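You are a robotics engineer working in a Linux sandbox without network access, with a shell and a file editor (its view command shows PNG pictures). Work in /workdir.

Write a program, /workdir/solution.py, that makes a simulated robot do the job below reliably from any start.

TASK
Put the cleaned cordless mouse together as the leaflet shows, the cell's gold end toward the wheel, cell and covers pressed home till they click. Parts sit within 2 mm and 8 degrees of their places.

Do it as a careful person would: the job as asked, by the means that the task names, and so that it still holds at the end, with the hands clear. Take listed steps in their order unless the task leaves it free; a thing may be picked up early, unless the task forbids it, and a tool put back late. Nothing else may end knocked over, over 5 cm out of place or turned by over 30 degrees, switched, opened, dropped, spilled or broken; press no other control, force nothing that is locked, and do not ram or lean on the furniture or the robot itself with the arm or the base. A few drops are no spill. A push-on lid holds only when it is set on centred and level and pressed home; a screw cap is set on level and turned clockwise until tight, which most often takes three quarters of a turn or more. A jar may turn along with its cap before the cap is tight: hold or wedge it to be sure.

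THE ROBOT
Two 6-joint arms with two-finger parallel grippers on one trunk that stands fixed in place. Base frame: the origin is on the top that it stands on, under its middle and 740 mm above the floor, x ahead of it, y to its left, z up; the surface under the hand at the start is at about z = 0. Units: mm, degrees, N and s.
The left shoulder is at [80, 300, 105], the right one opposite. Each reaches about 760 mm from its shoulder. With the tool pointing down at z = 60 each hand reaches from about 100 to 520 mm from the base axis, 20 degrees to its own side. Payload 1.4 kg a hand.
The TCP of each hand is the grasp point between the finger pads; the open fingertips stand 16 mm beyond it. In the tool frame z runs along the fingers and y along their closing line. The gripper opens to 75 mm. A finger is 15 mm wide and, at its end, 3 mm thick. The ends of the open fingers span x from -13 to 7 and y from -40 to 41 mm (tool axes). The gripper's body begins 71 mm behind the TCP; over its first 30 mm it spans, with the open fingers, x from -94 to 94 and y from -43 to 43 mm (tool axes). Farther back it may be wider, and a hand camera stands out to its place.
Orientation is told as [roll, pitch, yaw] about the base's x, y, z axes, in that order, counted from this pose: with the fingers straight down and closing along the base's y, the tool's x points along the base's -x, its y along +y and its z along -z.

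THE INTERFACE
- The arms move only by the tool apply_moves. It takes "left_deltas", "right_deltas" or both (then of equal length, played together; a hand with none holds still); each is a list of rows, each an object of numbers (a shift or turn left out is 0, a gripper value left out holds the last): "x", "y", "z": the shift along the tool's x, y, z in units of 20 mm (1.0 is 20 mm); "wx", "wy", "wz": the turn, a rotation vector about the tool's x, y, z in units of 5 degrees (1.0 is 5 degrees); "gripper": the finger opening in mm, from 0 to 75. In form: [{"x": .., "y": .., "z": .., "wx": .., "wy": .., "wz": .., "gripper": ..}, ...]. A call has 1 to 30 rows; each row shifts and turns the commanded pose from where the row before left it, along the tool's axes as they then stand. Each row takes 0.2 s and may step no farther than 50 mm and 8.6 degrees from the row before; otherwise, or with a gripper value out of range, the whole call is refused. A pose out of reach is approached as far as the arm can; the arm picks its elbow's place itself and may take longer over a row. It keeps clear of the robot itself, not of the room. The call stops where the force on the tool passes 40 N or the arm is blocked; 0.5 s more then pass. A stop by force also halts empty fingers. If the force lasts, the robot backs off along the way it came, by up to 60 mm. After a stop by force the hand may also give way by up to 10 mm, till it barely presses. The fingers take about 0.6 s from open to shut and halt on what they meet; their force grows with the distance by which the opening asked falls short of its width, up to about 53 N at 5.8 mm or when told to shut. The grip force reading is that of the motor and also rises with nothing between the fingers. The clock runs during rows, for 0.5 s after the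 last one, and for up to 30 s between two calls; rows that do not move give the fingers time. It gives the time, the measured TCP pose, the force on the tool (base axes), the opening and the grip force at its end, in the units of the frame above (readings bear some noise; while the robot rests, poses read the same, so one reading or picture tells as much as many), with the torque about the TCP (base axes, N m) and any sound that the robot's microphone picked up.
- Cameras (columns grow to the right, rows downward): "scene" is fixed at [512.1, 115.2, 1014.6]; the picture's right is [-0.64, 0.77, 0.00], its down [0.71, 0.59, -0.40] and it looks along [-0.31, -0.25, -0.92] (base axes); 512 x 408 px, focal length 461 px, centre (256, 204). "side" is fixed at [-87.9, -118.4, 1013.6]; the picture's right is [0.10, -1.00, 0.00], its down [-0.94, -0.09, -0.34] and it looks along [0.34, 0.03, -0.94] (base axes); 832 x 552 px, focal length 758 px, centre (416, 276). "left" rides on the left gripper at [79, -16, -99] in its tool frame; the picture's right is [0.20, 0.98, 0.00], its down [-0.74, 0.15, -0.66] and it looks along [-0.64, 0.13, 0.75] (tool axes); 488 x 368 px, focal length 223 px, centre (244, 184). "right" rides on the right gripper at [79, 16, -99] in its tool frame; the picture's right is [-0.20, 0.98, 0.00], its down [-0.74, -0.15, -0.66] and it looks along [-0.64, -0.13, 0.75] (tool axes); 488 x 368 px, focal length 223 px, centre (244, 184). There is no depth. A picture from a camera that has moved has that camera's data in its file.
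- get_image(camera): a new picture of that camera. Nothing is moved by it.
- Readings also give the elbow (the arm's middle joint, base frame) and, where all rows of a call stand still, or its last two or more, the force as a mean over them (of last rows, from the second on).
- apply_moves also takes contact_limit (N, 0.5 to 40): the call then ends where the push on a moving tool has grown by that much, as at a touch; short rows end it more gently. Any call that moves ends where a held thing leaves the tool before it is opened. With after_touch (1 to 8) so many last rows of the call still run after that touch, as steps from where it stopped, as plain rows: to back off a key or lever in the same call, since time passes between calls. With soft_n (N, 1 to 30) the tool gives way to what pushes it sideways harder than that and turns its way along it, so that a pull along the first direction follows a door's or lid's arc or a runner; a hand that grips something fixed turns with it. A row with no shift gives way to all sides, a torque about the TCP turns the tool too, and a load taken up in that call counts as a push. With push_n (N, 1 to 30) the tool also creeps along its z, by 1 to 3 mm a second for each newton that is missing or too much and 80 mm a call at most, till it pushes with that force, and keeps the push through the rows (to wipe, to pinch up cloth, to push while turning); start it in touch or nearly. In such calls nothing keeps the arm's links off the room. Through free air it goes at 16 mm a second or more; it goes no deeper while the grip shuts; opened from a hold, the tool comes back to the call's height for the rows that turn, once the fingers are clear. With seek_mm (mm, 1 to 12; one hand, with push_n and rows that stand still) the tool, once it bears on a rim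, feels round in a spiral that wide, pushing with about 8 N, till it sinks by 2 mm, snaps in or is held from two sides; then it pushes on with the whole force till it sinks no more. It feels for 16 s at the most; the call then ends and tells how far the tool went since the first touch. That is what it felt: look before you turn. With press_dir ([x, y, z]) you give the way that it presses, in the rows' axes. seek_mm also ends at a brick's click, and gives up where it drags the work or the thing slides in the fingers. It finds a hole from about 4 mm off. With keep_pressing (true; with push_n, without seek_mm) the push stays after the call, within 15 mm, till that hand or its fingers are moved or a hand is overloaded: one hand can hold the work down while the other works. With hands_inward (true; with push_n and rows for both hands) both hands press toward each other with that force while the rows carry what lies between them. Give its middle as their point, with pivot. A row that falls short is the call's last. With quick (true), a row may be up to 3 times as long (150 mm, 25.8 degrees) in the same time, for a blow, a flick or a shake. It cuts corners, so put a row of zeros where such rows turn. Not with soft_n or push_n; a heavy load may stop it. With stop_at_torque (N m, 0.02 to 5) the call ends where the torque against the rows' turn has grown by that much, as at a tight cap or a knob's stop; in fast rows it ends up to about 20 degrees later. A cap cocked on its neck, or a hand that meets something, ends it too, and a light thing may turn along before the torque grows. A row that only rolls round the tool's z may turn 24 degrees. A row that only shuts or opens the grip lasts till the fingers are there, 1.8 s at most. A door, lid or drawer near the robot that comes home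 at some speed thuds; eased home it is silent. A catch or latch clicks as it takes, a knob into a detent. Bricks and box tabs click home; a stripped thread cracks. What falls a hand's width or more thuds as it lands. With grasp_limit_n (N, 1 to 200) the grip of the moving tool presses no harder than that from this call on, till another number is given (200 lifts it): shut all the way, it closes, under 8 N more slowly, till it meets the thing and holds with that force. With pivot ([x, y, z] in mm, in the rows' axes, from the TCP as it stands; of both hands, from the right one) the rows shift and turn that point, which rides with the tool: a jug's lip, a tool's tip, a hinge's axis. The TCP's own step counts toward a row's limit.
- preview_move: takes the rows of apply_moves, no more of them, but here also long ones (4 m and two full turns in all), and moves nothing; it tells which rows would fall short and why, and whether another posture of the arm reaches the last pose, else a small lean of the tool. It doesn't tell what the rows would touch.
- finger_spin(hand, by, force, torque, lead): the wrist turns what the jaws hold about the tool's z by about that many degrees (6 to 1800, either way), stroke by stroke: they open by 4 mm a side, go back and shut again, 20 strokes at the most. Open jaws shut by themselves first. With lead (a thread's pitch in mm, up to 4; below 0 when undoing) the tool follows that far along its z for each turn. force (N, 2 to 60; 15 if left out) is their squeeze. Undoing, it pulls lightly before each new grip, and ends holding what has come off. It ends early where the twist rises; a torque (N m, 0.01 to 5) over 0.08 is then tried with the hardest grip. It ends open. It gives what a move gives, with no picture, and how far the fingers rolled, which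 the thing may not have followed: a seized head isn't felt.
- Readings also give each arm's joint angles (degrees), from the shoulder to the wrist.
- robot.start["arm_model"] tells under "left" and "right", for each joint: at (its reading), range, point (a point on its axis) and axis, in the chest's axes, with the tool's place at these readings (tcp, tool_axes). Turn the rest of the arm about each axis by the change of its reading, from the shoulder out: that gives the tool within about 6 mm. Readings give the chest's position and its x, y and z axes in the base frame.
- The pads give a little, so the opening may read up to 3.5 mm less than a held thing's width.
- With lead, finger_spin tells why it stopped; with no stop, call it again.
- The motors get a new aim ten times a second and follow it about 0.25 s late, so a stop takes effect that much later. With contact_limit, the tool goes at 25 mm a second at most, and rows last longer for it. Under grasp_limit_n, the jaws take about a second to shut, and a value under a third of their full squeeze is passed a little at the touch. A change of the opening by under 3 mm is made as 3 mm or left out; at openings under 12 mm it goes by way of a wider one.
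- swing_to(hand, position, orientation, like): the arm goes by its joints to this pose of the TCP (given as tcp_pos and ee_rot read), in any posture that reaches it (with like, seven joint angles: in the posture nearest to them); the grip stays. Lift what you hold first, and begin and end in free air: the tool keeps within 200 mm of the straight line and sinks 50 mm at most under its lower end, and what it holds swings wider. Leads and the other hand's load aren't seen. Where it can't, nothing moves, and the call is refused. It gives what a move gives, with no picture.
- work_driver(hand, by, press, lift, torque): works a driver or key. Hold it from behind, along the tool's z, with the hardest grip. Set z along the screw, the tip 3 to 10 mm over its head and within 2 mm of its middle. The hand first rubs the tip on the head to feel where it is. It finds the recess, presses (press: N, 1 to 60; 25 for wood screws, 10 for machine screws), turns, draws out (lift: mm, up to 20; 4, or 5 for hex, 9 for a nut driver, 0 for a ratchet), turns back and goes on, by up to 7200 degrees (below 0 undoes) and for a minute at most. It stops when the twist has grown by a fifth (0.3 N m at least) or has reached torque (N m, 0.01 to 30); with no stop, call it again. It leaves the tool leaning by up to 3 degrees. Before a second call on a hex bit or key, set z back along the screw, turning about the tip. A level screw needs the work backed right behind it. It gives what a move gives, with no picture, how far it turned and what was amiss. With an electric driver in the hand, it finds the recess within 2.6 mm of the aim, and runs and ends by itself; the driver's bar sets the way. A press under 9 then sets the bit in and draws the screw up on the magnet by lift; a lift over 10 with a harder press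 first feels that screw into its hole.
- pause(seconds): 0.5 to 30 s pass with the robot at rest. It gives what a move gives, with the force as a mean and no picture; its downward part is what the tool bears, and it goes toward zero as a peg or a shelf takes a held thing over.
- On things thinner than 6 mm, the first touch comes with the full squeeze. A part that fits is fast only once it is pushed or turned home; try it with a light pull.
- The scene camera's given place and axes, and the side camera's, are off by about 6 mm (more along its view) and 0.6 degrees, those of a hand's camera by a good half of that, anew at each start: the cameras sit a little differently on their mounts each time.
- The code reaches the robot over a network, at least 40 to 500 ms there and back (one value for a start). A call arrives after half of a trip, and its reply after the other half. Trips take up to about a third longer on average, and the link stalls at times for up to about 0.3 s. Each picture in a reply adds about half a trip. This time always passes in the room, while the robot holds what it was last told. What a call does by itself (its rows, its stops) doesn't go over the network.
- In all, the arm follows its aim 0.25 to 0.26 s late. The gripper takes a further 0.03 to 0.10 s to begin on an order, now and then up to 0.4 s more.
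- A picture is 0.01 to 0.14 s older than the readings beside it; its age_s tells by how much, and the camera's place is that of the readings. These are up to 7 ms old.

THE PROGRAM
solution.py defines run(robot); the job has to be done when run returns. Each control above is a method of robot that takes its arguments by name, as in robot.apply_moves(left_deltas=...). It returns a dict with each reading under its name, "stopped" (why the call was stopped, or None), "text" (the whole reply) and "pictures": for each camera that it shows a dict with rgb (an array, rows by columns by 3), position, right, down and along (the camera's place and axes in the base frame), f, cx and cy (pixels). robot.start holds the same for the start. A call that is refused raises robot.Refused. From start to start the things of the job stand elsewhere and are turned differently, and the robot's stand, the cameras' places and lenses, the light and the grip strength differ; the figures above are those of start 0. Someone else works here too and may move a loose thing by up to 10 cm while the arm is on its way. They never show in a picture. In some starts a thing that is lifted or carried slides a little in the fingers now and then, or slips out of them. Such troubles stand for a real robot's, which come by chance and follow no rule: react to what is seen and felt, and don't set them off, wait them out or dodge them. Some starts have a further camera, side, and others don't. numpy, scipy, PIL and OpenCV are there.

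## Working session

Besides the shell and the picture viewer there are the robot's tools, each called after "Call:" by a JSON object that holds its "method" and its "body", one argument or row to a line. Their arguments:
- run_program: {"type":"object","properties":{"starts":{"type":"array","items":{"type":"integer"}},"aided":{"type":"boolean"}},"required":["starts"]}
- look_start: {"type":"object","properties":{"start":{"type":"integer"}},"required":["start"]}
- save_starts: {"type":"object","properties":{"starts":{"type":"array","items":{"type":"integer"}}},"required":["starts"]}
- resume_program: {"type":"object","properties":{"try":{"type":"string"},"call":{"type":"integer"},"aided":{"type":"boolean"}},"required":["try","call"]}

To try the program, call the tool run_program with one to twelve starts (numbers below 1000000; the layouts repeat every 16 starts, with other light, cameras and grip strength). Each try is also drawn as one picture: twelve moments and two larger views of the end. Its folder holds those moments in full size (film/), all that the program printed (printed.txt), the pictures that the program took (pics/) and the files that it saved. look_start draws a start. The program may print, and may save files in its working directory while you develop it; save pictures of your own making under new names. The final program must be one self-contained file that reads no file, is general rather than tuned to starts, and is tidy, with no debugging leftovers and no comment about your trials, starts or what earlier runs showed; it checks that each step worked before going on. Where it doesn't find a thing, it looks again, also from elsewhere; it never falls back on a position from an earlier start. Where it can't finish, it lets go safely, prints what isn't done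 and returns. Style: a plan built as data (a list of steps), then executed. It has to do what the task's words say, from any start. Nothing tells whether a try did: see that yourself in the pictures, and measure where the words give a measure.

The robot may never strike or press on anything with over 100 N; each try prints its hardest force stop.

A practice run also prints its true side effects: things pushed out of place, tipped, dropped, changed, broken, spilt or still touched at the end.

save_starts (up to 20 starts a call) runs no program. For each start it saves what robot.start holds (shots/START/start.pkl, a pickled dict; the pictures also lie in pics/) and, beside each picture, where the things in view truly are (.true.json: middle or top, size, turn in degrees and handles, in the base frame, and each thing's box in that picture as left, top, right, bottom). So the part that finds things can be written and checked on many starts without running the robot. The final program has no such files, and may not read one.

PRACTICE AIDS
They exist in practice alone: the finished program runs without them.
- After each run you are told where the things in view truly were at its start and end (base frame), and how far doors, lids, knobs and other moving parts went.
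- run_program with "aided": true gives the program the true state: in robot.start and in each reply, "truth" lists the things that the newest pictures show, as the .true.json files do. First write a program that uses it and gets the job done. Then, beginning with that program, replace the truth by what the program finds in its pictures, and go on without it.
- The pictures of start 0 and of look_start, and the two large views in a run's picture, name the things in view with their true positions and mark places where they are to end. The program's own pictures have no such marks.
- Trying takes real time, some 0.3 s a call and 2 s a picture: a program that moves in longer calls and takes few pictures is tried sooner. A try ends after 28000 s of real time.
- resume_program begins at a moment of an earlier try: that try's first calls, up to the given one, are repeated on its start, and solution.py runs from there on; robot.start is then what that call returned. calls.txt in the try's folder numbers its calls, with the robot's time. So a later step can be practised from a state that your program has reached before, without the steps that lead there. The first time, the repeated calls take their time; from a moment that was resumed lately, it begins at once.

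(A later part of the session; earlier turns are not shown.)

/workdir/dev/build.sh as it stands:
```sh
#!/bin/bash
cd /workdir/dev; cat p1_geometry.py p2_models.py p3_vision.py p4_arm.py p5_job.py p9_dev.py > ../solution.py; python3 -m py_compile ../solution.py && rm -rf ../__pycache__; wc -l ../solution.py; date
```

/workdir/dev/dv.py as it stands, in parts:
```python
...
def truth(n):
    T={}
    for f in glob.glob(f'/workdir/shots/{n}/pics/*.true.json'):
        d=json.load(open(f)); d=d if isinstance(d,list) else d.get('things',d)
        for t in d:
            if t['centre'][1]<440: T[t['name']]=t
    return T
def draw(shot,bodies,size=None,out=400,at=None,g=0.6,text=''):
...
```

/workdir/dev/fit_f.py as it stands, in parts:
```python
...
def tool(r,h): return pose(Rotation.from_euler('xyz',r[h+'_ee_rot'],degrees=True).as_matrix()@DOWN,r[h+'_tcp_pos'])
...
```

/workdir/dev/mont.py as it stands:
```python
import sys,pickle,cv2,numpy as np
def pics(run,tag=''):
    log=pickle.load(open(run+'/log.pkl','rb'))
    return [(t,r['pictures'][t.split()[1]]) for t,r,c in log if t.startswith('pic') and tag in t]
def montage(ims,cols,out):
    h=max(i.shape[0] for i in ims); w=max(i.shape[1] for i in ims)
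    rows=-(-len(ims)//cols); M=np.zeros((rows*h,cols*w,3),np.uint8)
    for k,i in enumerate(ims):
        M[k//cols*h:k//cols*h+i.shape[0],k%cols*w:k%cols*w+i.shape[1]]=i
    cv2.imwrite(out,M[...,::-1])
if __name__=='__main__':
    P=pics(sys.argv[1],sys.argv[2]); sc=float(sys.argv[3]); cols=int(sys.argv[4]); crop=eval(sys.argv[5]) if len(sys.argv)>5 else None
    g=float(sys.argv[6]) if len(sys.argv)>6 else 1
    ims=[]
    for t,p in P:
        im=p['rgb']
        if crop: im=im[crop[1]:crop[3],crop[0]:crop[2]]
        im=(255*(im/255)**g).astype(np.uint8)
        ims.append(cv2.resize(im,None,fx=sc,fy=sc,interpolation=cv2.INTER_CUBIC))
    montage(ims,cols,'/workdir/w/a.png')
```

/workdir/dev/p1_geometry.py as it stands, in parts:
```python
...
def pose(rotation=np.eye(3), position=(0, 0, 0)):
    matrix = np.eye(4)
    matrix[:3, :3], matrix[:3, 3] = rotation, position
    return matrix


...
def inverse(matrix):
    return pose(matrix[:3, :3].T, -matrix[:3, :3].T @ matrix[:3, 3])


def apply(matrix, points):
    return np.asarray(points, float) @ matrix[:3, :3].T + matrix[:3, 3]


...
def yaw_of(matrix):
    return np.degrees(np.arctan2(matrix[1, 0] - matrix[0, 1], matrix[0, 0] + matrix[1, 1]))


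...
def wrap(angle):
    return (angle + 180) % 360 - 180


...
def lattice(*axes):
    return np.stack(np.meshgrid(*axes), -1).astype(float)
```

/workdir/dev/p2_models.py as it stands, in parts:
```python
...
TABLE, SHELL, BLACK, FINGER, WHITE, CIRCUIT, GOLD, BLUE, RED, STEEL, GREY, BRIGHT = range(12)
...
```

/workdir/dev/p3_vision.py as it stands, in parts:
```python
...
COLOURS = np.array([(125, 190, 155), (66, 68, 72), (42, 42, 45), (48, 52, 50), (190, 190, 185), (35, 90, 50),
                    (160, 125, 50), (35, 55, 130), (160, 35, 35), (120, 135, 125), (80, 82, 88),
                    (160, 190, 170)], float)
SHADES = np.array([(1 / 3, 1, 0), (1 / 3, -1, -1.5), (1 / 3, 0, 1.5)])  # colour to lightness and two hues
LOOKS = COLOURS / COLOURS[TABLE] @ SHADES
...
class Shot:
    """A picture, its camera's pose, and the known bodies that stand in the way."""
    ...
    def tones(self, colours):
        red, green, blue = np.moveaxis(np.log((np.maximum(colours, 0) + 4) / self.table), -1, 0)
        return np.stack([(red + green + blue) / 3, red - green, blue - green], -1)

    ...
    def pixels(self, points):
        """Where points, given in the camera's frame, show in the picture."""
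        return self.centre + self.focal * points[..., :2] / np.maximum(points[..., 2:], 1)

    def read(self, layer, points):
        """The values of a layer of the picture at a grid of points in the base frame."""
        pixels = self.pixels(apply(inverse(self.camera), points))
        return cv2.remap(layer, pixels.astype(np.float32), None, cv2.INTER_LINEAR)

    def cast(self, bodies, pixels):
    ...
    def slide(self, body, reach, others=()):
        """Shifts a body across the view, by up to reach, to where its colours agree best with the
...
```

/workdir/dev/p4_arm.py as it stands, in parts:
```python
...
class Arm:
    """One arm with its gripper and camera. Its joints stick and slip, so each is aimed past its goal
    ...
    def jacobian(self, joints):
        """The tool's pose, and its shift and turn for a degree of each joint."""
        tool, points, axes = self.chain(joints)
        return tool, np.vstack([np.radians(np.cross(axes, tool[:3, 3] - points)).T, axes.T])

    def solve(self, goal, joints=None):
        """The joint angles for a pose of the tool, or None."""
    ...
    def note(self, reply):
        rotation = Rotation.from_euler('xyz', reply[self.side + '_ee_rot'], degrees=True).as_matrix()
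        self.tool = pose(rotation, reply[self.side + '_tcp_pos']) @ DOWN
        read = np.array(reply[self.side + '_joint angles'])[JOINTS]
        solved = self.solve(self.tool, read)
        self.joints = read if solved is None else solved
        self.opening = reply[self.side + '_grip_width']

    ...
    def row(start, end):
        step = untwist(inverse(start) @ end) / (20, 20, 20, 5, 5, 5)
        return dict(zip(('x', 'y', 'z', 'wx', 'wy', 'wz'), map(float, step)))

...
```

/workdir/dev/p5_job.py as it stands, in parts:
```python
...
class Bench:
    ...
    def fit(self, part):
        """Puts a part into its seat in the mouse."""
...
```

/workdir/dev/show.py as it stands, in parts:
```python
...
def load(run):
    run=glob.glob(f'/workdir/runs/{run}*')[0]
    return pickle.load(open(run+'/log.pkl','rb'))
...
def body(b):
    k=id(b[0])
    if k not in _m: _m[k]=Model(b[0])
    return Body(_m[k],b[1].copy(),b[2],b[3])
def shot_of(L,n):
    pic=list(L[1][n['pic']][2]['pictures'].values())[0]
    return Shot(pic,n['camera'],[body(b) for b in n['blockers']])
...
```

View /workdir/w/a.png

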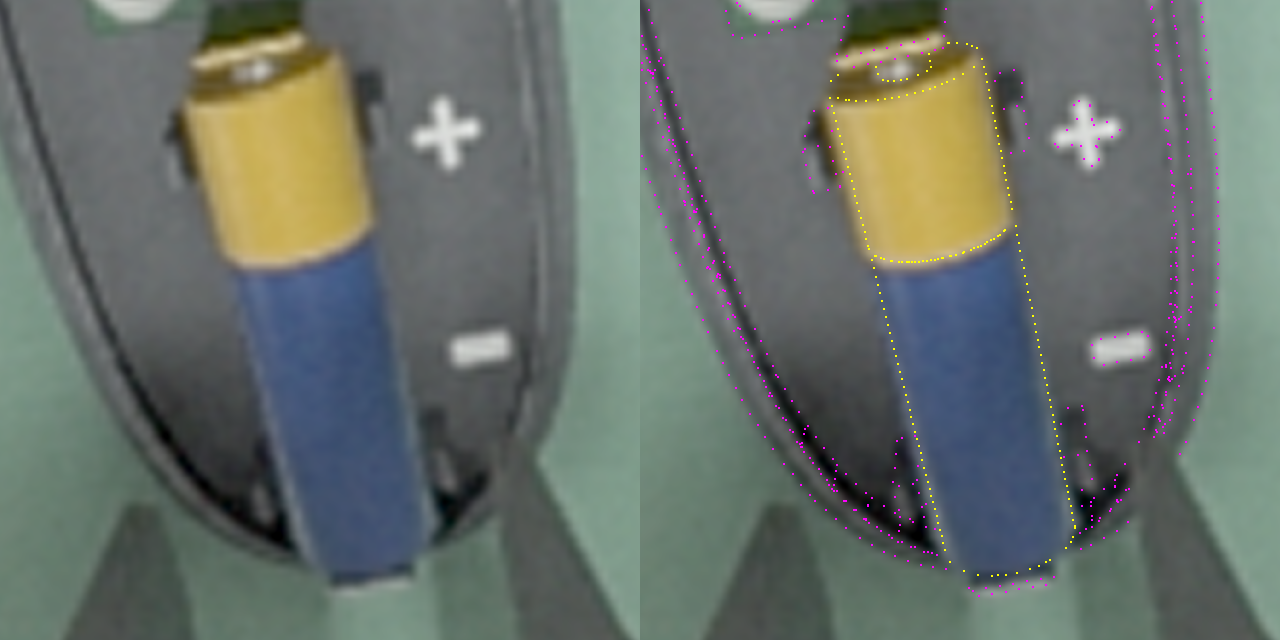

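```bash
cd /workdir/dev; cat > t_a.py <<'E'
from show import *
exec(open('p4_arm.py').read())
L=load('012')
class R: start=L[0]
arms={s:Arm(R,s) for s in('left','right')}
print(arms['right'].limits, arms['right'].axes, arms['right'].points, arms['right'].flange)
T=truth(3)
for n in L[2]:
    if 'pic' in n and n['kind'] in('spot','track','check') and n['bodies']:
        s=shot_of(L,n); bs=[body(b) for b in n['bodies']]; b=bs[0]
        side=L[1][n['pic']][1]['camera']; arm=arms[side]
        arm.note([c for c in L[1][:n['pic']] if c[0]=='apply_moves'][-1][2])
        b.expected=None; b.spread=np.where(b.spread<.1,.01,np.array([9,9,9,8,8,8.])); s.fit(bs,(2,1.5,1.5))
        up=b.pose[:3,2]; tl=np.degrees(np.cross(up,(0,0,1)))   # rotation to be applied to tool
        name=n['text'].split()[2]; t=[v for k,v in T.items() if name in k]
        dy=wrap(t[0]['yaw']-yaw_of(b.pose)) if t else 0
        dp=np.r_[t[0]['centre'][:2],0]-b.pose[:3,3] if t else -b.pose[2:3,3]
        w=np.r_[tl[:2],dy]; J=arm.jacobian(arm.joints)[1]
        print(n['call'],side[0],name[:6].ljust(6),'q',arm.joints.round(),'base',w.round(1),'tool',(arm.tool[:3,:3].T@w).round(1),'wrist',np.linalg.solve(J[3:,3:],w).round(1),'dp',dp.round(1),'%.2f'%b.fit)
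E
export OMP_NUM_THREADS=1 OPENBLAS_NUM_THREADS=1; python3 t_a.py
```

```text
[[-148.  173.]
 [ -88.  118.]
 [   2.  175.]
 [ -88.   88.]
 [   2.  178.]
 [-118.  118.]] [[ 0.    0.    1.  ]
 [-0.01  1.    0.  ]
 [-0.01  1.    0.  ]
 [-0.01  1.    0.  ]
 [-1.   -0.01  0.02]
 [-0.02  0.01 -1.  ]] [[  59.9 -300.    64.1]
 [  79.9 -299.8  105. ]
 [ 194.7 -298.6  342.8]
 [ 446.3 -296.2  361.1]
 [ 484.6 -295.8  286.5]
 [ 444.5 -295.8  251.8]] [[  -1.      0.01   -0.02  398.5 ]
 [   0.01    1.      0.01 -293.9 ]
 [   0.02    0.01   -1.    121.5 ]
 [   0.      0.      0.      1.  ]]
9 l bottom q [ 51.  16.  99.  65.  89. -38.] base [ 0.7 -0.9  2.4] tool [-0.9  0.7 -2.4] wrist [-0.   1.2  2.4] dp [ 1.6  4.3 -1.6] 0.84
11 l bottom q [ 52.  19. 101.  60.  90. -39.] base [ 0.7 -1.   2.3] tool [-1.   0.7 -2.3] wrist [-0.1  1.3  2.3] dp [ 1.3  3.9 -1.3] 0.87
13 l bottom q [ 51.  21. 105.  54.  90. -39.] base [ 0.8 -0.8  2.2] tool [-0.8  0.8 -2.2] wrist [0.2 1.1 2.2] dp [-0.2  2.6 -1.5] 0.83
29 r board  q [ 63.   5. 109.  65.  89. -40.] base [-2.8 -2.   7.1] tool [ 1.3  3.3 -7.1] wrist [ 1.7  3.1 -7.1] dp [13.  -6.2 -3.2] 0.95
31 r board  q [ 64.   7. 116.  56.  90. -34.] base [-3.6 -3.4  6.8] tool [ 2.9  4.1 -6.8] wrist [ 1.7  4.7 -6.8] dp [12.2 -4.3 -3.1] 0.86
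33 r board  q [ 63.   8. 119.  53.  90. -34.] base [-2.9 -3.4  7. ] tool [ 2.9  3.3 -6.9] wrist [ 1.1  4.3 -7. ] dp [10.  -2.9 -2.8] 0.81
35 r board  q [ 63.   8. 119.  53.  90. -35.] base [-2.9 -3.2  7.1] tool [ 2.8  3.3 -7.1] wrist [ 1.1  4.2 -7.1] dp [ 9.8 -3.  -2.9] 0.78
40 r bottom q [  78.    4.  111.   65.   90. -102.] base [-3.2 -3.6 97.1] tool [ -3.2   3.7 -97.1] wrist [  2.3   4.3 -97.1] dp [94.8 87.6 -5.3] 0.92
66 r [-0.4  q [ 79.   0. 116.  58.  89. -96.] base [-4.  -4.3  0. ] tool [-3.6  4.6 -0.5] wrist [ 3.1  5.  -0.5] dp [-4.5] 0.84
70 r wheel  q [66. 19. 91. 70. 90. 93.] base [ 0.4 -0.3  9. ] tool [-0.5 -0.1 -9. ] wrist [-0.5  0.1 -9. ] dp [  2.1  -9.4 -23.3] 0.82
72 r wheel  q [66. 20. 97. 63. 90. 98.] base [-0.4  0.2  7.3] tool [ 0.5  0.  -7.3] wrist [ 0.5 -0.1 -7.3] dp [  2.  -10.6 -26.8] 0.85
75 r wheel  q [66. 21. 99. 60. 90. 98.] base [-1.1  0.7  7.7] tool [ 1.3  0.  -7.7] wrist [ 1.3 -0.2 -7.7] dp [  0.5  -9.3 -24. ] 0.90
81 r mouse  q [ 80.   6. 108.  66.  90. -95.] base [-3.5 -3.7 96.7] tool [ -3.3   3.3 -96.7] wrist [  3.    3.6 -96.7] dp [96.5 87.5 -4.5] 0.83
99 r [0.5   q [ 77.   4. 110.  66.  86. -97.] base [-2.8 -3.7  0. ] tool [-2.4  4.   0.1] wrist [ 1.8  4.3 -0. ] dp [-5.4] 0.84
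102 r cell   q [  51.   38.   65.   76.   90. -114.] base [-0.4 -1.2  7.3] tool [-0.   1.2 -7.3] wrist [-0.5  1.1 -7.3] dp [ 2.2  2.5 -9.4] 0.85
104 r cell   q [  50.   39.   72.   69.   90. -109.] base [-0.8 -2.2  6.2] tool [ 0.1  2.3 -6.2] wrist [-0.8  2.2 -6.2] dp [ -0.1   5.3 -13.5] 0.44
106 r cell   q [  50.   39.   76.   65.   90. -109.] base [-0.4 -1.2  6.5] tool [ 0.1  1.2 -6.5] wrist [-0.5  1.1 -6.5] dp [ -0.5   5.7 -11.1] 0.34
112 r mouse  q [ 56.  15. 100.  64.  90.  61.] base [-4.6 -3.  97.3] tool [  4.8  -3.  -97.3] wrist [  2.7   5.  -97.3] dp [ 89.3  72.4 -11.2] 0.86
184 r [-0.4  q [50. 20. 94. 66. 82. 54.] base [-3.7 -3.2  0. ] tool [ 3.4 -3.4  0.2] wrist [0.7 4.8 0.1] dp [-11.8] 0.88
188 r button q [ 43.  25.  87.  69.  92. -65.] base [-4.7 -1.7 -9.1] tool [-0.2  5.   9.1] wrist [2.3 4.5 9.2] dp [89.5 -2.2 -0.2] 0.77
191 r button q [ 54.   9. 106.  64.  90. -64.] base [-4.  -2.6 -9.7] tool [0.6 5.  9.6] wrist [1.7 4.7 9.6] dp [93.1  4.5  0.6] 0.67
194 r button q [ 54.   8. 112.  59.  90. -64.] base [-4.5 -2.8 -9.7] tool [0.3 5.4 9.6] wrist [2.1 5.  9.7] dp [91.6  7.3  0.1] 0.74
196 r button q [ 54.   9. 113.  59.  91. -65.] base [-4.1 -2.7 -9.5] tool [0.2 4.7 9.6] wrist [1.8 4.4 9.6] dp [90.1  9.4  0.9] 0.72
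198 r button q [ 53.  11. 117.  52.  90. -65.] base [-4.6 -3.  -9.7] tool [0.4 5.5 9.7] wrist [2.  5.2 9.7] dp [89.1  9.1  0.8] 0.68
204 r mouse  q [59. 16. 99. 66. 90. 64.] base [-4.  -1.7 96.5] tool [  4.   -2.7 -96.5] wrist [  2.4   4.2 -96.4] dp [79.  80.5 -9.9] 0.79
233 r [0.4   q [ 55.  15. 101.  64.  84.  59.] base [-2.5 -4.3  0. ] tool [ 2.2 -4.4 -0. ] wrist [-0.4  5.   0. ] dp [-10.1] 0.61
236 r palm   q [ 13.  -4. 120.  64.  91.  54.] base [-4.8  0.2  6.5] tool [ 3.7 -3.1 -6.5] wrist [ 1.2  4.6 -6.5] dp [-2.3 -6.8 -0.7] 0.86
238 r palm   q [ 12.  -2. 123.  58.  90.  60.] base [-2.  -0.3  7.6] tool [ 1.1 -1.6 -7.6] wrist [ 0.2  2.  -7.6] dp [-2.1 -5.3 -0.9] 0.92
241 r palm   q [ 11.   1. 128.  52.  90.  61.] base [-2.6  0.5  6.8] tool [ 2.1 -1.6 -6.8] wrist [ 1.   2.5 -6.8] dp [-1.7 -5.7 -2.3] 0.80
246 r mouse  q [55. 18. 96. 68. 92. 58.] base [-2.9 -1.6 81.4] tool [  0.4  -4.5 -81.3] wrist [ -2.    4.  -81.4] dp [86.7 56.9 -6.2] 0.49
372 r [-1.4  q [60. 30. 82. 75. 85. 53.] base [-0.2  1.3  0. ] tool [ 0.   1.3 -0.1] wrist [ 0.8 -1.  -0.1] dp [-4.2] 0.04
```

```bash
cd /workdir/dev; cat > t_a.py <<'E'
from show import *
L=load('012')
for i in list(range(33,37))+list(range(58,66))+[105,106,107]+list(range(167,184))+[197,198,199]+list(range(219,232)):
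    c=L[1][i]
    if c[0]=='apply_moves': r=c[2]; print(i,r['right_tcp_pos'],r['right_force'],r['right_grip_width'],r.get('heard',''))
E
python3 t_a.py
```

```text
33 [196.7, -85.8, 28.5] [-0.8, 0.0, -0.3] 38.0 
35 [198.0, -86.1, 28.7] [-0.2, 1.5, 0.7] 15.2 
36 [197.3, -88.1, 62.8] [0.2, -0.9, -2.8] 15.2 
58 [157.4, -16.4, 46.0] [-0.2, -0.5, 0.3] 15.2 
59 [157.6, -16.8, 46.0] [0.5, -0.4, -0.3] 15.2 
61 [156.6, -16.9, 35.9] [0.0, 0.0, 6.0] 15.2 
63 [157.0, -15.1, 35.3] [-0.3, -0.5, 4.0] 29.3 
64 [158.5, -17.1, 74.5] [0.2, 0.8, -1.2] 29.3 
106 [382.4, 17.6, 19.9] [-0.8, 1.4, 6.3] 13.3 
107 [381.9, 16.8, 48.9] [0.3, 0.3, -2.4] 13.3 
167 [226.3, -10.7, 36.5] [1.8, 1.1, -0.8] 13.3 
168 [227.1, -10.6, 35.7] [0.7, 1.2, 0.2] 13.3 
170 [227.9, -10.0, 32.7] [-0.2, -0.2, 7.3] 13.3 snap
172 [228.2, -10.6, 31.0] [-0.8, -0.1, 10.0] 13.3 
173 [226.4, -9.7, 32.8] [-1.0, -1.9, 0.8] 13.3 
175 [226.9, -10.3, 29.3] [-0.7, -1.0, 19.6] 13.3 
176 [226.5, -9.4, 32.1] [0.0, -1.1, 2.4] 13.3 
178 [225.9, -13.0, 23.4] [-1.7, 0.1, 30.8] 13.3 
179 [227.3, -10.1, 31.4] [0.0, -1.0, 5.4] 13.3 
181 [227.4, -9.9, 31.2] [-0.3, 0.2, 1.0] 27.4 
182 [230.8, -10.0, 71.3] [0.2, -0.2, -2.2] 27.4 
198 [260.8, -99.0, 19.9] [-1.6, 1.6, 4.6] 53.6 
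199 [261.6, -98.4, 55.0] [0.5, 1.4, -1.3] 53.6 
219 [194.1, -11.4, 37.9] [3.3, 2.3, 4.5] 53.6 
221 [195.5, -12.7, 31.9] [-0.4, -0.6, 6.0] 53.6 snap
222 [194.5, -12.4, 32.8] [-1.2, -1.0, 1.6] 53.6 
224 [195.4, -13.3, 30.6] [0.2, -0.1, 18.2] 53.6 
225 [194.9, -12.3, 32.7] [0.5, -1.1, 3.2] 53.6 
227 [193.6, -15.6, 25.7] [-1.5, 1.2, 28.5] 53.6 
228 [195.0, -12.2, 32.4] [0.6, -1.4, 5.6] 53.6 
230 [195.1, -12.3, 32.3] [1.2, -0.8, 2.1] 67.3 
231 [195.6, -13.5, 72.0] [-0.2, 0.3, -2.2] 67.3 
```

```bash
cd /workdir/dev; export OMP_NUM_THREADS=1 OPENBLAS_NUM_THREADS=1; sed -n '/take wheel/,/take cell/p' ../runs/012_start3/notes.txt | cut -c1-130; python3 show.py 012 75,88,96,99 55 320 4 raw
```

```text
69 take wheel right 1 0
70 spot wheel 0.82 <165.6 49.3 19.5 yaw 57.8 tilt 0.3>
70 near [2.4 2.8 -35.1 0.0 0.1 -5.8]
72 track wheel 0.72 0.75 [0.2 -0.2 0.4 0.0 0.2 0.4]
72 near [1.5 -2.1 -0.9 -0.2 0.0 0.1]
72 near [1.5 -2.1 -13.6 -0.2 0.0 0.1]
75 track wheel 0.66 0.80 [-0.2 0.4 0.6 -0.0 -0.3 0.1]
75 near [0.0 -0.8 1.0 -0.4 -0.0 0.1]
76 gripped 7.20
81 spot mouse 0.76 <181.5 -15.5 4.5 yaw 85.3 tilt 5.1>
82 watch (0.62 0.73) (0.84 0.20) [0.0 -0.1 0.0 0.0 0.1 -0.0] [-0.1 1.7 -0.6 -0.0 0.1 0.1]
82 station (0 0 20) [0.1 -4.4 -18.7 3.0 3.7 -0.1]
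85 watch (0.66 0.69) (0.80 0.42) [-0.6 -2.4 0.3 0.3 -0.1 -0.2] [-0.1 1.1 0.1 0.0 0.1 -0.1]
85 station (0 0 20) [1.5 -1.0 -0.3 0.1 0.6 -0.7]
87 watch (0.66 0.70) (0.82 0.41) [-0.2 -0.6 0.3 -0.1 -0.0 -0.2] [-0.0 0.2 0.3 0.0 0.3 -0.1]
87 station (0 0 20) [0.4 -0.4 -0.7 0.0 0.8 -0.2]
87 station (0 0 7) [-0.5 0.4 -13.6 0.0 0.8 -0.2]
90 watch (0.53 0.68) (0.77 0.36) [0.4 0.3 -0.1 -0.1 -0.1 0.3] [-0.1 0.2 0.3 0.0 0.1 0.5]
90 station (0 0 7) [-0.9 0.1 0.2 0.2 0.2 -0.3]
92 watch (0.53 0.65) (0.79 0.38) [0.0 1.0 -0.2 0.2 -0.0 -0.0] [0.0 0.1 0.0 -0.0 0.3 0.4]
92 station (0 0 7) [-1.0 0.5 0.1 -0.1 0.2 -0.3]
94 watch (0.53 0.68) (0.78 0.33) [0.0 0.3 0.1 -0.1 0.0 0.1] [0.0 -0.1 0.0 -0.0 0.1 0.1]
94 station (0 0 7) [-0.3 0.3 0.2 -0.3 0.0 -0.3]
96 watch (0.52 0.66) (0.77 0.29) [-0.7 -0.7 -0.4 -0.1 -0.1 -0.1] [0.0 0.1 -0.0 -0.0 0.1 0.0]
96 down [0.6 -0.6 -2.2 0.3 -0.3 0.4] 
99 check [0.5 -1.2 0.7 -0.0 0.6 0.7] 0.83 0.23
101 take cell right 1 0
```

View /workdir/w/a.png

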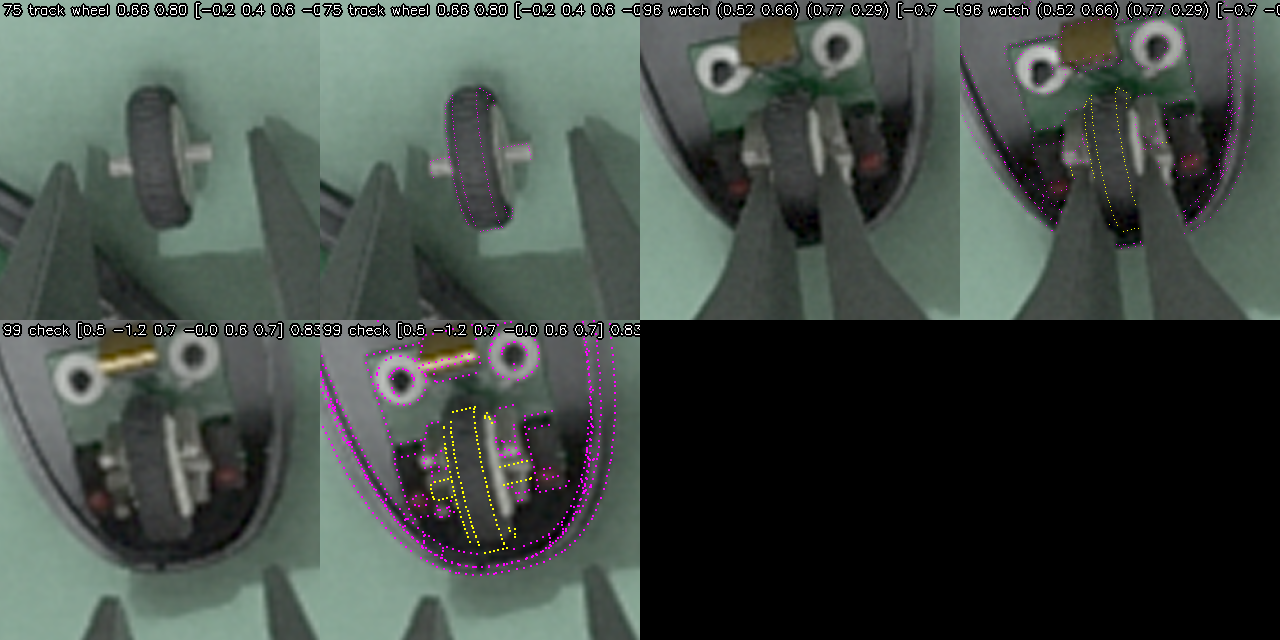

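```bash
cd /workdir/dev; cat > t_a.py <<'E'
from show import *
L=load('012'); ims=[]
for n in L[2]:
    if n['call'] in (75,82,85,87) and 'pic' in n:
        s=shot_of(L,n); bs=[body(b) for b in n['bodies']]; T=s.blockers[0].pose
        print((inverse(T)@bs[-1].pose)[:3,3],(inverse(T)@bs[-1].expected)[:3,3])
        ims+=[draw(s,bs[::-1][:1],50,320,at=apply(T,(0,0,20)))]
montage(ims,4,'/workdir/w/a.png')
print([ (i,L[1][i][2]['right_tcp_pos']) for i in range(72,78) if L[1][i][0]=='apply_moves'])
E
export OMP_NUM_THREADS=1 OPENBLAS_NUM_THREADS=1; python3 t_a.py
```

```text
[ 0.49 -0.74 19.32] [ 0.09 -0.52 19.93]
[ 1.76 -0.06 20.97] [ 0.04 -0.   20.32]
[ 2.81 -0.2  20.87] [ 1.76 -0.06 20.97]
[ 3.06 -0.22 20.59] [ 2.81 -0.2  20.87]
[(72, [167.3, 46.9, 40.3]), (73, [167.5, 49.2, 41.0]), (75, [167.8, 50.4, 42.0]), (76, [167.9, 49.7, 73.4])]
```

View /workdir/w/a.png

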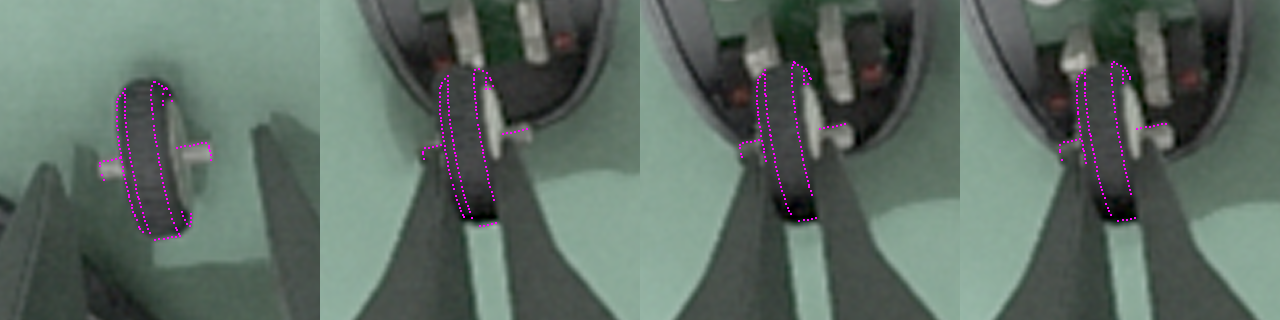

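```bash
cd /workdir/dev; cat > tones.py <<'E'
from show import *
import collections
NAMES='TABLE SHELL BLACK FINGER WHITE CIRCUIT GOLD BLUE RED STEEL GREY BRIGHT'.split()
D=collections.defaultdict(list)
def collect(s,bs,tag):
    c=np.vstack([s.pixels(apply(inverse(s.camera)@b.pose,b.model.points)) for b in bs])
    lo=np.maximum(c.min(0).astype(int)-12,0); hi=np.minimum(c.max(0).astype(int)+12,s.rgb.shape[1::-1])
    G=lattice(range(lo[0],hi[0]),range(lo[1],hi[1])); st=s.cast(bs+s.blockers,G.reshape(-1,2))[1].reshape(G.shape[:2])
    im=cv2.GaussianBlur(s.rgb,(0,0),.6)[lo[1]:hi[1],lo[0]:hi[0]]
    for k in np.unique(st):
        m=cv2.erode((st==k).astype(np.uint8),np.ones((2 if tag=='scene' else 3,)*2))>0
        if m.sum()>2:
            t=np.c_[s.tones(im[m]),im[m]/s.table*COLOURS[TABLE]]; D[k,tag].append(t[np.random.choice(len(t),min(len(t),150),replace=False)])
for run in sys.argv[1:]:
    L=load(run); last=-9
    for n in L[2]:
        if 'pic' in n and n['bodies'] and (n['call']>last+3 or n['kind']=='survey'):
            s=shot_of(L,n); bs=[body(b) for b in n['bodies']]
            for b in bs: b.expected=None; b.spread=np.full(6,.3)
            s.fit(bs,(1.5,))
            if bs[0].fit>.55: collect(s,bs,'scene' if n['kind']=='survey' else 'hand'); last=n['call']
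for (k,tag),v in sorted(D.items()):
    v=np.vstack(v); p=np.percentile(v,[5,50,95],axis=0)
    print(NAMES[k].ljust(8),tag,len(v),*['%5.2f %5.2f %5.2f |'%tuple(p[:,i]) for i in range(3)],p[1,3:].round())
pickle.dump(dict(D),open('tones.pkl','wb'))
E
export OMP_NUM_THREADS=1 OPENBLAS_NUM_THREADS=1; time python3 tones.py 012
```

```text
TABLE    hand 5400 -1.01 -0.30 -0.05 | -0.04 -0.01  0.01 | -0.05 -0.02  0.01 | [ 88. 138. 109.]
TABLE    scene 900 -0.21 -0.00  0.06 | -0.01  0.00  0.02 | -0.01  0.00  0.01 | [120. 184. 149.]
SHELL    hand 4050 -2.27 -0.79 -0.51 |  0.17  0.23  0.25 |  0.10  0.15  0.18 | [59. 72. 68.]
SHELL    scene 150 -0.65 -0.43 -0.34 |  0.10  0.25  0.26 |  0.08  0.18  0.19 | [ 85. 102.  99.]
BLACK    hand 4744 -2.37 -1.18 -0.80 |  0.03  0.24  0.29 | -0.05  0.13  0.17 | [38. 47. 43.]
BLACK    scene 171 -1.22 -0.97 -0.48 |  0.00  0.20  0.26 | -0.01  0.11  0.16 | [47. 58. 54.]
FINGER   hand 4539 -1.82 -1.39 -1.07 |  0.04  0.15  0.24 | -0.02  0.05  0.11 | [29. 40. 33.]
WHITE    hand 3551 -1.38 -0.22  0.22 |  0.18  0.25  0.28 | -0.01  0.07  0.11 | [112. 133. 115.]
WHITE    scene 9 -0.42 -0.18 -0.02 |  0.15  0.22  0.26 |  0.02  0.07  0.09 | [113. 137. 119.]
CIRCUIT  hand 3466 -2.35 -0.87 -0.54 | -0.41 -0.08  0.06 | -0.37 -0.10 -0.00 | [47. 78. 58.]
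CIRCUIT  scene 29 -0.64 -0.50 -0.32 | -0.02  0.07  0.13 | -0.06 -0.01  0.03 | [ 74. 107.  86.]
GOLD     hand 2866 -2.04 -0.79 -0.29 |  0.11  0.48  0.53 | -1.04 -0.74 -0.40 | [94. 89. 29.]
GOLD     scene 17 -0.08 -0.01  0.05 |  0.39  0.46  0.50 | -0.64 -0.49 -0.15 | [194. 186.  90.]
BLUE     hand 2050 -2.47 -1.72 -0.97 | -0.32 -0.06  0.15 |  0.31  0.66  0.86 | [13. 24. 40.]
BLUE     scene 47 -0.70 -0.55 -0.20 | -0.10 -0.00  0.12 |  0.34  0.49  0.57 | [ 56.  88. 117.]
RED      hand 388 -1.22 -0.86 -0.40 |  0.75  1.36  1.70 | -0.06  0.06  0.14 | [126.  43.  36.]
RED      scene 150 -0.78 -0.70 -0.43 |  0.84  1.49  1.58 | -0.01  0.06  0.09 | [161.  51.  44.]
STEEL    hand 536 -1.34 -0.89  0.33 |  0.08  0.22  0.45 | -0.42  0.09  0.16 | [59. 69. 52.]
GREY     hand 1050 -2.01 -0.60 -0.30 |  0.17  0.24  0.27 |  0.10  0.16  0.18 | [71. 86. 82.]
GREY     scene 24 -0.59 -0.44 -0.38 |  0.11  0.23  0.26 |  0.08  0.16  0.17 | [ 84. 103.  97.]
real	0m14.466s
user	0m13.941s
sys	0m0.438s
```

```bash
cd /workdir/dev; cat > t_a.py <<'E'
from dv import *
import os
for n in sorted(map(int,os.listdir('/workdir/shots'))):
    S=pickle.load(open(f'/workdir/shots/{n}/start.pkl','rb')); row=[str(n).rjust(2)]
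    s=Shot(S['pictures']['scene']); row.append(str(s.table.round().astype(int)))
    d=json.load(open(f'/workdir/shots/{n}/pics/000_scene.true.json'))['things']
    for name in('cell rest','mouse bottom shell','button cover','palm cover'):
        t=[t for t in d if t['name']==name]
        if not t: row.append(' '*17); continue
        l,u,r,b=t[0]['box']; cx,cy=(l+r)//2,(u+b)//2
        row.append('%5.2f %5.2f %5.2f'%tuple(np.median(s.tones(s.rgb[cy-3:cy+4,cx-3:cx+4].reshape(-1,3)),0)))
    try:
        h=Shot(S['pictures']['right']); row.append(str(h.table.round().astype(int))); row.append('%5.2f %5.2f %5.2f'%tuple(np.median(h.tones(h.rgb[300:340,200:280].reshape(-1,3)),0)))
    except Trouble: pass
    print(' | '.join(row))
E
export OMP_NUM_THREADS=1 OPENBLAS_NUM_THREADS=1; python3 t_a.py
```

```text
 0 | [122 167 137] |  0.46  0.28  0.11 | -0.52  0.27  0.12 | -0.63  0.14  0.09 | -0.81  1.05  0.11 | [118 159 131] | -1.48  0.23  0.04
 1 | [118 162 141] |  0.39  0.29  0.10 | -0.59  0.25  0.18 | -0.81  0.20  0.14 | -0.10  0.69  0.14 | [113 154 129] | -1.47  0.21  0.04
 2 | [136 184 161] |  0.40  0.28  0.08 | -0.50  0.23  0.15 | -0.93  0.22  0.15 | -1.16  1.29  0.07 | [136 191 178] | -1.21  0.19  0.07
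 3 | [100 137 117] |  0.39  0.29  0.10 | -0.45  0.25  0.16 | -0.97  0.21  0.14 | -0.68  1.51  0.08 | [112 149 129] | -1.38  0.26  0.08
 4 | [114 155 134] |  0.42  0.29  0.10 | -0.43  0.25  0.17 | -0.72  0.16  0.11 | -0.26  1.03  0.14 | [109 150 131] | -1.38  0.27  0.10
 6 | [118 160 134] |  0.38  0.29  0.10 | -0.70  0.25  0.16 | -0.82  0.09  0.05 | -0.48  1.22  0.12 | [127 170 146] | -1.34  0.22  0.07
 7 | [101 134 111] |  0.42  0.28  0.11 | -0.58  0.27  0.15 | -0.91  0.08  0.07 | -0.31  1.07  0.16 | [131 172 144] | -1.38  0.25  0.04
 8 | [126 170 144] |  0.41  0.27  0.09 | -0.53  0.25  0.15 | -0.93  0.20  0.12 | -0.57  1.38  0.08 | [158 207 177] | -1.38  0.27  0.09
 9 | [106 146 124] |  0.40  0.29  0.10 | -0.35  0.26  0.17 | -0.89  0.14  0.10 | -0.48  1.15  0.13 | [108 144 116] | -1.36  0.26  0.07
10 | [125 171 156] |  0.39  0.28  0.08 | -0.44  0.25  0.15 | -0.72  0.14  0.08 | -0.12  0.85  0.11 | [128 176 161] | -1.28  0.23  0.10
11 | [103 139 117] |  0.40  0.29  0.11 | -0.60  0.24  0.19 | -1.01  0.23  0.15 | -0.41  1.16  0.14 | [121 162 134] | -1.51  0.27  0.07Traceback (most recent call last):
  File "/workdir/dev/t_a.py", line 10, in <module>
    l,u,r,b=t[0]['box']; cx,cy=(l+r)//2,(u+b)//2
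            ~~~~^^^^^^^
KeyError: 'box'
```

```bash
cd /workdir/dev; cat > t_eval.py <<'E'
from show import *
L=load(sys.argv[1]); calls=[int(x) for x in sys.argv[2].split(',')]; out=[]
for n in L[2]:
    if 'pic' in n and n['bodies'] and n['call'] in calls:
        s=shot_of(L,n); bs=[body(b) for b in n['bodies']]
        for b in bs: b.expected=None; b.spread=np.where(b.spread<.1,.01,1)
        s.fit(bs,(2,1.5))
        out.append(f"{n['call']}:"+' '.join('%.2f/%.2f'%(s.slide(b,0,[o for o in bs if o is not b]),b.fit) for b in bs))
print(' | '.join(out))
E
export OMP_NUM_THREADS=1 OPENBLAS_NUM_THREADS=1; C=5,9,29,35,40,66,70,75,82,99,102,106,123,184,188,198,210,233,236,241,246,256
python3 t_eval.py 012 $C
python3 - <<'E'
import re
s=open('p3_vision.py').read()
a=s.index('TONES = '); b=s.index('SHADES = ')
s=s[:a]+'''TONES = [(TABLE, (-.3, 0, -.01), (.42, .06, .05)), (SHELL, (-.8, .23, .15), (.45, .09, .07)),
         (SHELL, (-2, .17, .1), (.5, .12, .1)), (BLACK, (-1.15, .21, .11), (.4, .11, .09)),
         (BLACK, (-2.2, .15, .05), (.5, .15, .13)), (FINGER, (-1.35, .18, .06), (.38, .11, .08)),
         (WHITE, (0, .26, .08), (.45, .09, .07)), (WHITE, (-.8, .22, .03), (.35, .08, .06)),
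         (CIRCUIT, (-.85, -.12, -.12), (.4, .2, .14)), (CIRCUIT, (-1.9, -.25, -.22), (.5, .2, .15)),
         (GOLD, (-.6, .47, -.7), (.6, .15, .3)), (GOLD, (-1.9, .2, -.6), (.4, .2, .3)),
         (BLUE, (-1.3, -.06, .6), (.8, .2, .25)), (RED, (-.8, 1.25, .08), (.6, .45, .13)),
         (STEEL, (-.5, .24, .1), (.7, .12, .12)), (GREY, (-.65, .23, .15), (.45, .09, .07)),
         (BRIGHT, (0, .2, .1), (.4, .5, .4))]
COLOURS = np.array([(118, 160, 136), (72, 77, 77), (45, 49, 47), (36, 42, 37), (170, 175, 160), (50, 80, 58),
                    (150, 126, 45), (33, 50, 85), (140, 40, 37), (105, 108, 100), (78, 84, 83),
                    (140, 160, 145)], float)
'''+s[b:]
open('p3_vision.py','w').write(s)
E
python3 t_eval.py 012 $C; cat t_scene.py; cat t_cal.py
```

```text
5:0.84/0.91 | 5:0.71/0.82 | 5:0.73/0.69 | 5:0.83/0.63 | 5:0.81/0.91 | 5:0.87/0.83 | 9:0.81/0.84 | 29:0.68/0.96 | 35:0.61/0.77 | 40:0.74/0.93 | 66:0.68/0.84 0.63/0.74 | 70:0.81/0.82 | 75:0.66/0.81 | 82:0.73/0.84 0.63/0.26 | 99:0.68/0.84 0.52/0.22 | 102:0.73/0.85 | 106:0.61/0.37 | 123:0.79/0.90 0.80/0.86 | 184:0.78/0.87 0.86/0.81 | 188:0.61/0.78 | 198:0.53/0.68 | 210:0.69/0.47 0.67/0.67 | 233:0.71/0.61 0.71/0.77 | 236:0.84/0.91 | 241:0.79/0.81 | 246:0.64/0.37 | 256:0.57/0.11 0.46/0.31
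5:0.87/0.90 | 5:0.78/0.82 | 5:0.77/0.69 | 5:0.82/0.63 | 5:0.86/0.92 | 5:0.87/0.83 | 9:0.85/0.88 | 29:0.78/0.96 | 35:0.72/0.91 | 40:0.78/0.93 | 66:0.73/0.87 0.74/0.78 | 70:0.85/0.85 | 75:0.74/0.83 | 82:0.79/0.89 0.71/0.28 | 99:0.73/0.89 0.64/0.34 | 102:0.79/0.85 | 106:0.69/0.42 | 123:0.85/0.92 0.86/0.84 | 184:0.82/0.90 0.88/0.70 | 188:0.66/0.78 | 198:0.57/0.71 | 210:0.75/0.65 0.70/0.68 | 233:0.77/0.51 0.75/0.82 | 236:0.85/0.89 | 241:0.81/0.82 | 246:0.66/0.39 | 256:0.60/0.08 0.50/0.32
from dv import *
for n in [0,1,2,3,4,37,6,7,8,9,10,11,12,13,14,15]:
    s=pickle.load(open(f'../shots/{n}/start.pkl','rb')); T=truth(n); t0=time.time()
    shot=Shot(s['pictures']['scene']); L=find_leaflet(shot); out=f'{n:2d} '
    if L:
        t=T['leaflet']; out+=f"leaf {L.fit:.2f} {(apply(L.pose,(96.5,0,0))-t['centre'])[:2].round()} {wrap(yaw_of(L.pose)-t['yaw']-90):.0f} |"; shot.hide(L)
    for p in PARTS:
        t=T[TN[p.name]]; sp=shot.spots(p,7); d=length(sp-t['centre'][:2]); sc,b=shot.find(p,sp)
        out+=f" {p.name[:3]} #{d.argmin() if d.min()<25 else '-'} {sc:.2f}"+(f"({b.parts[0]:.1f},{b.parts[1]:.1f},{b.fit:.1f}) {length(b.pose[:2,3]-t['centre'][:2]):3.0f} {wrap(yaw_of(b.pose)-t['yaw']):4.0f}|" if b else '         |')
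    print(out,f'{time.time()-t0:.1f}s')
from dv import *
exec(open('p4_arm.py').read())
par,G=pickle.load(open('finger.pkl','rb')); i=8; E=[]
for f in sorted(glob.glob('../shots/*/start.pkl')):
    s=pickle.load(open(f,'rb')); R=type('R',(),dict(start=s))
    for h in('left','right'):
        a=Arm(R,h); ok=a.calibrate(s['pictures'][h]); e=untwist(a.mount@G[i]['M']); i+=1; E.append(e)
        if not ok or abs(e).max()>.5: print(f,h,ok,e)
print(np.mean(E,0),np.std(E,0))
t=time.time()
for k in range(20): q=a.solve(flat(230,0,20,k*9)@DOWN)
print(time.time()-t,q,a.clearance(q,None))
```

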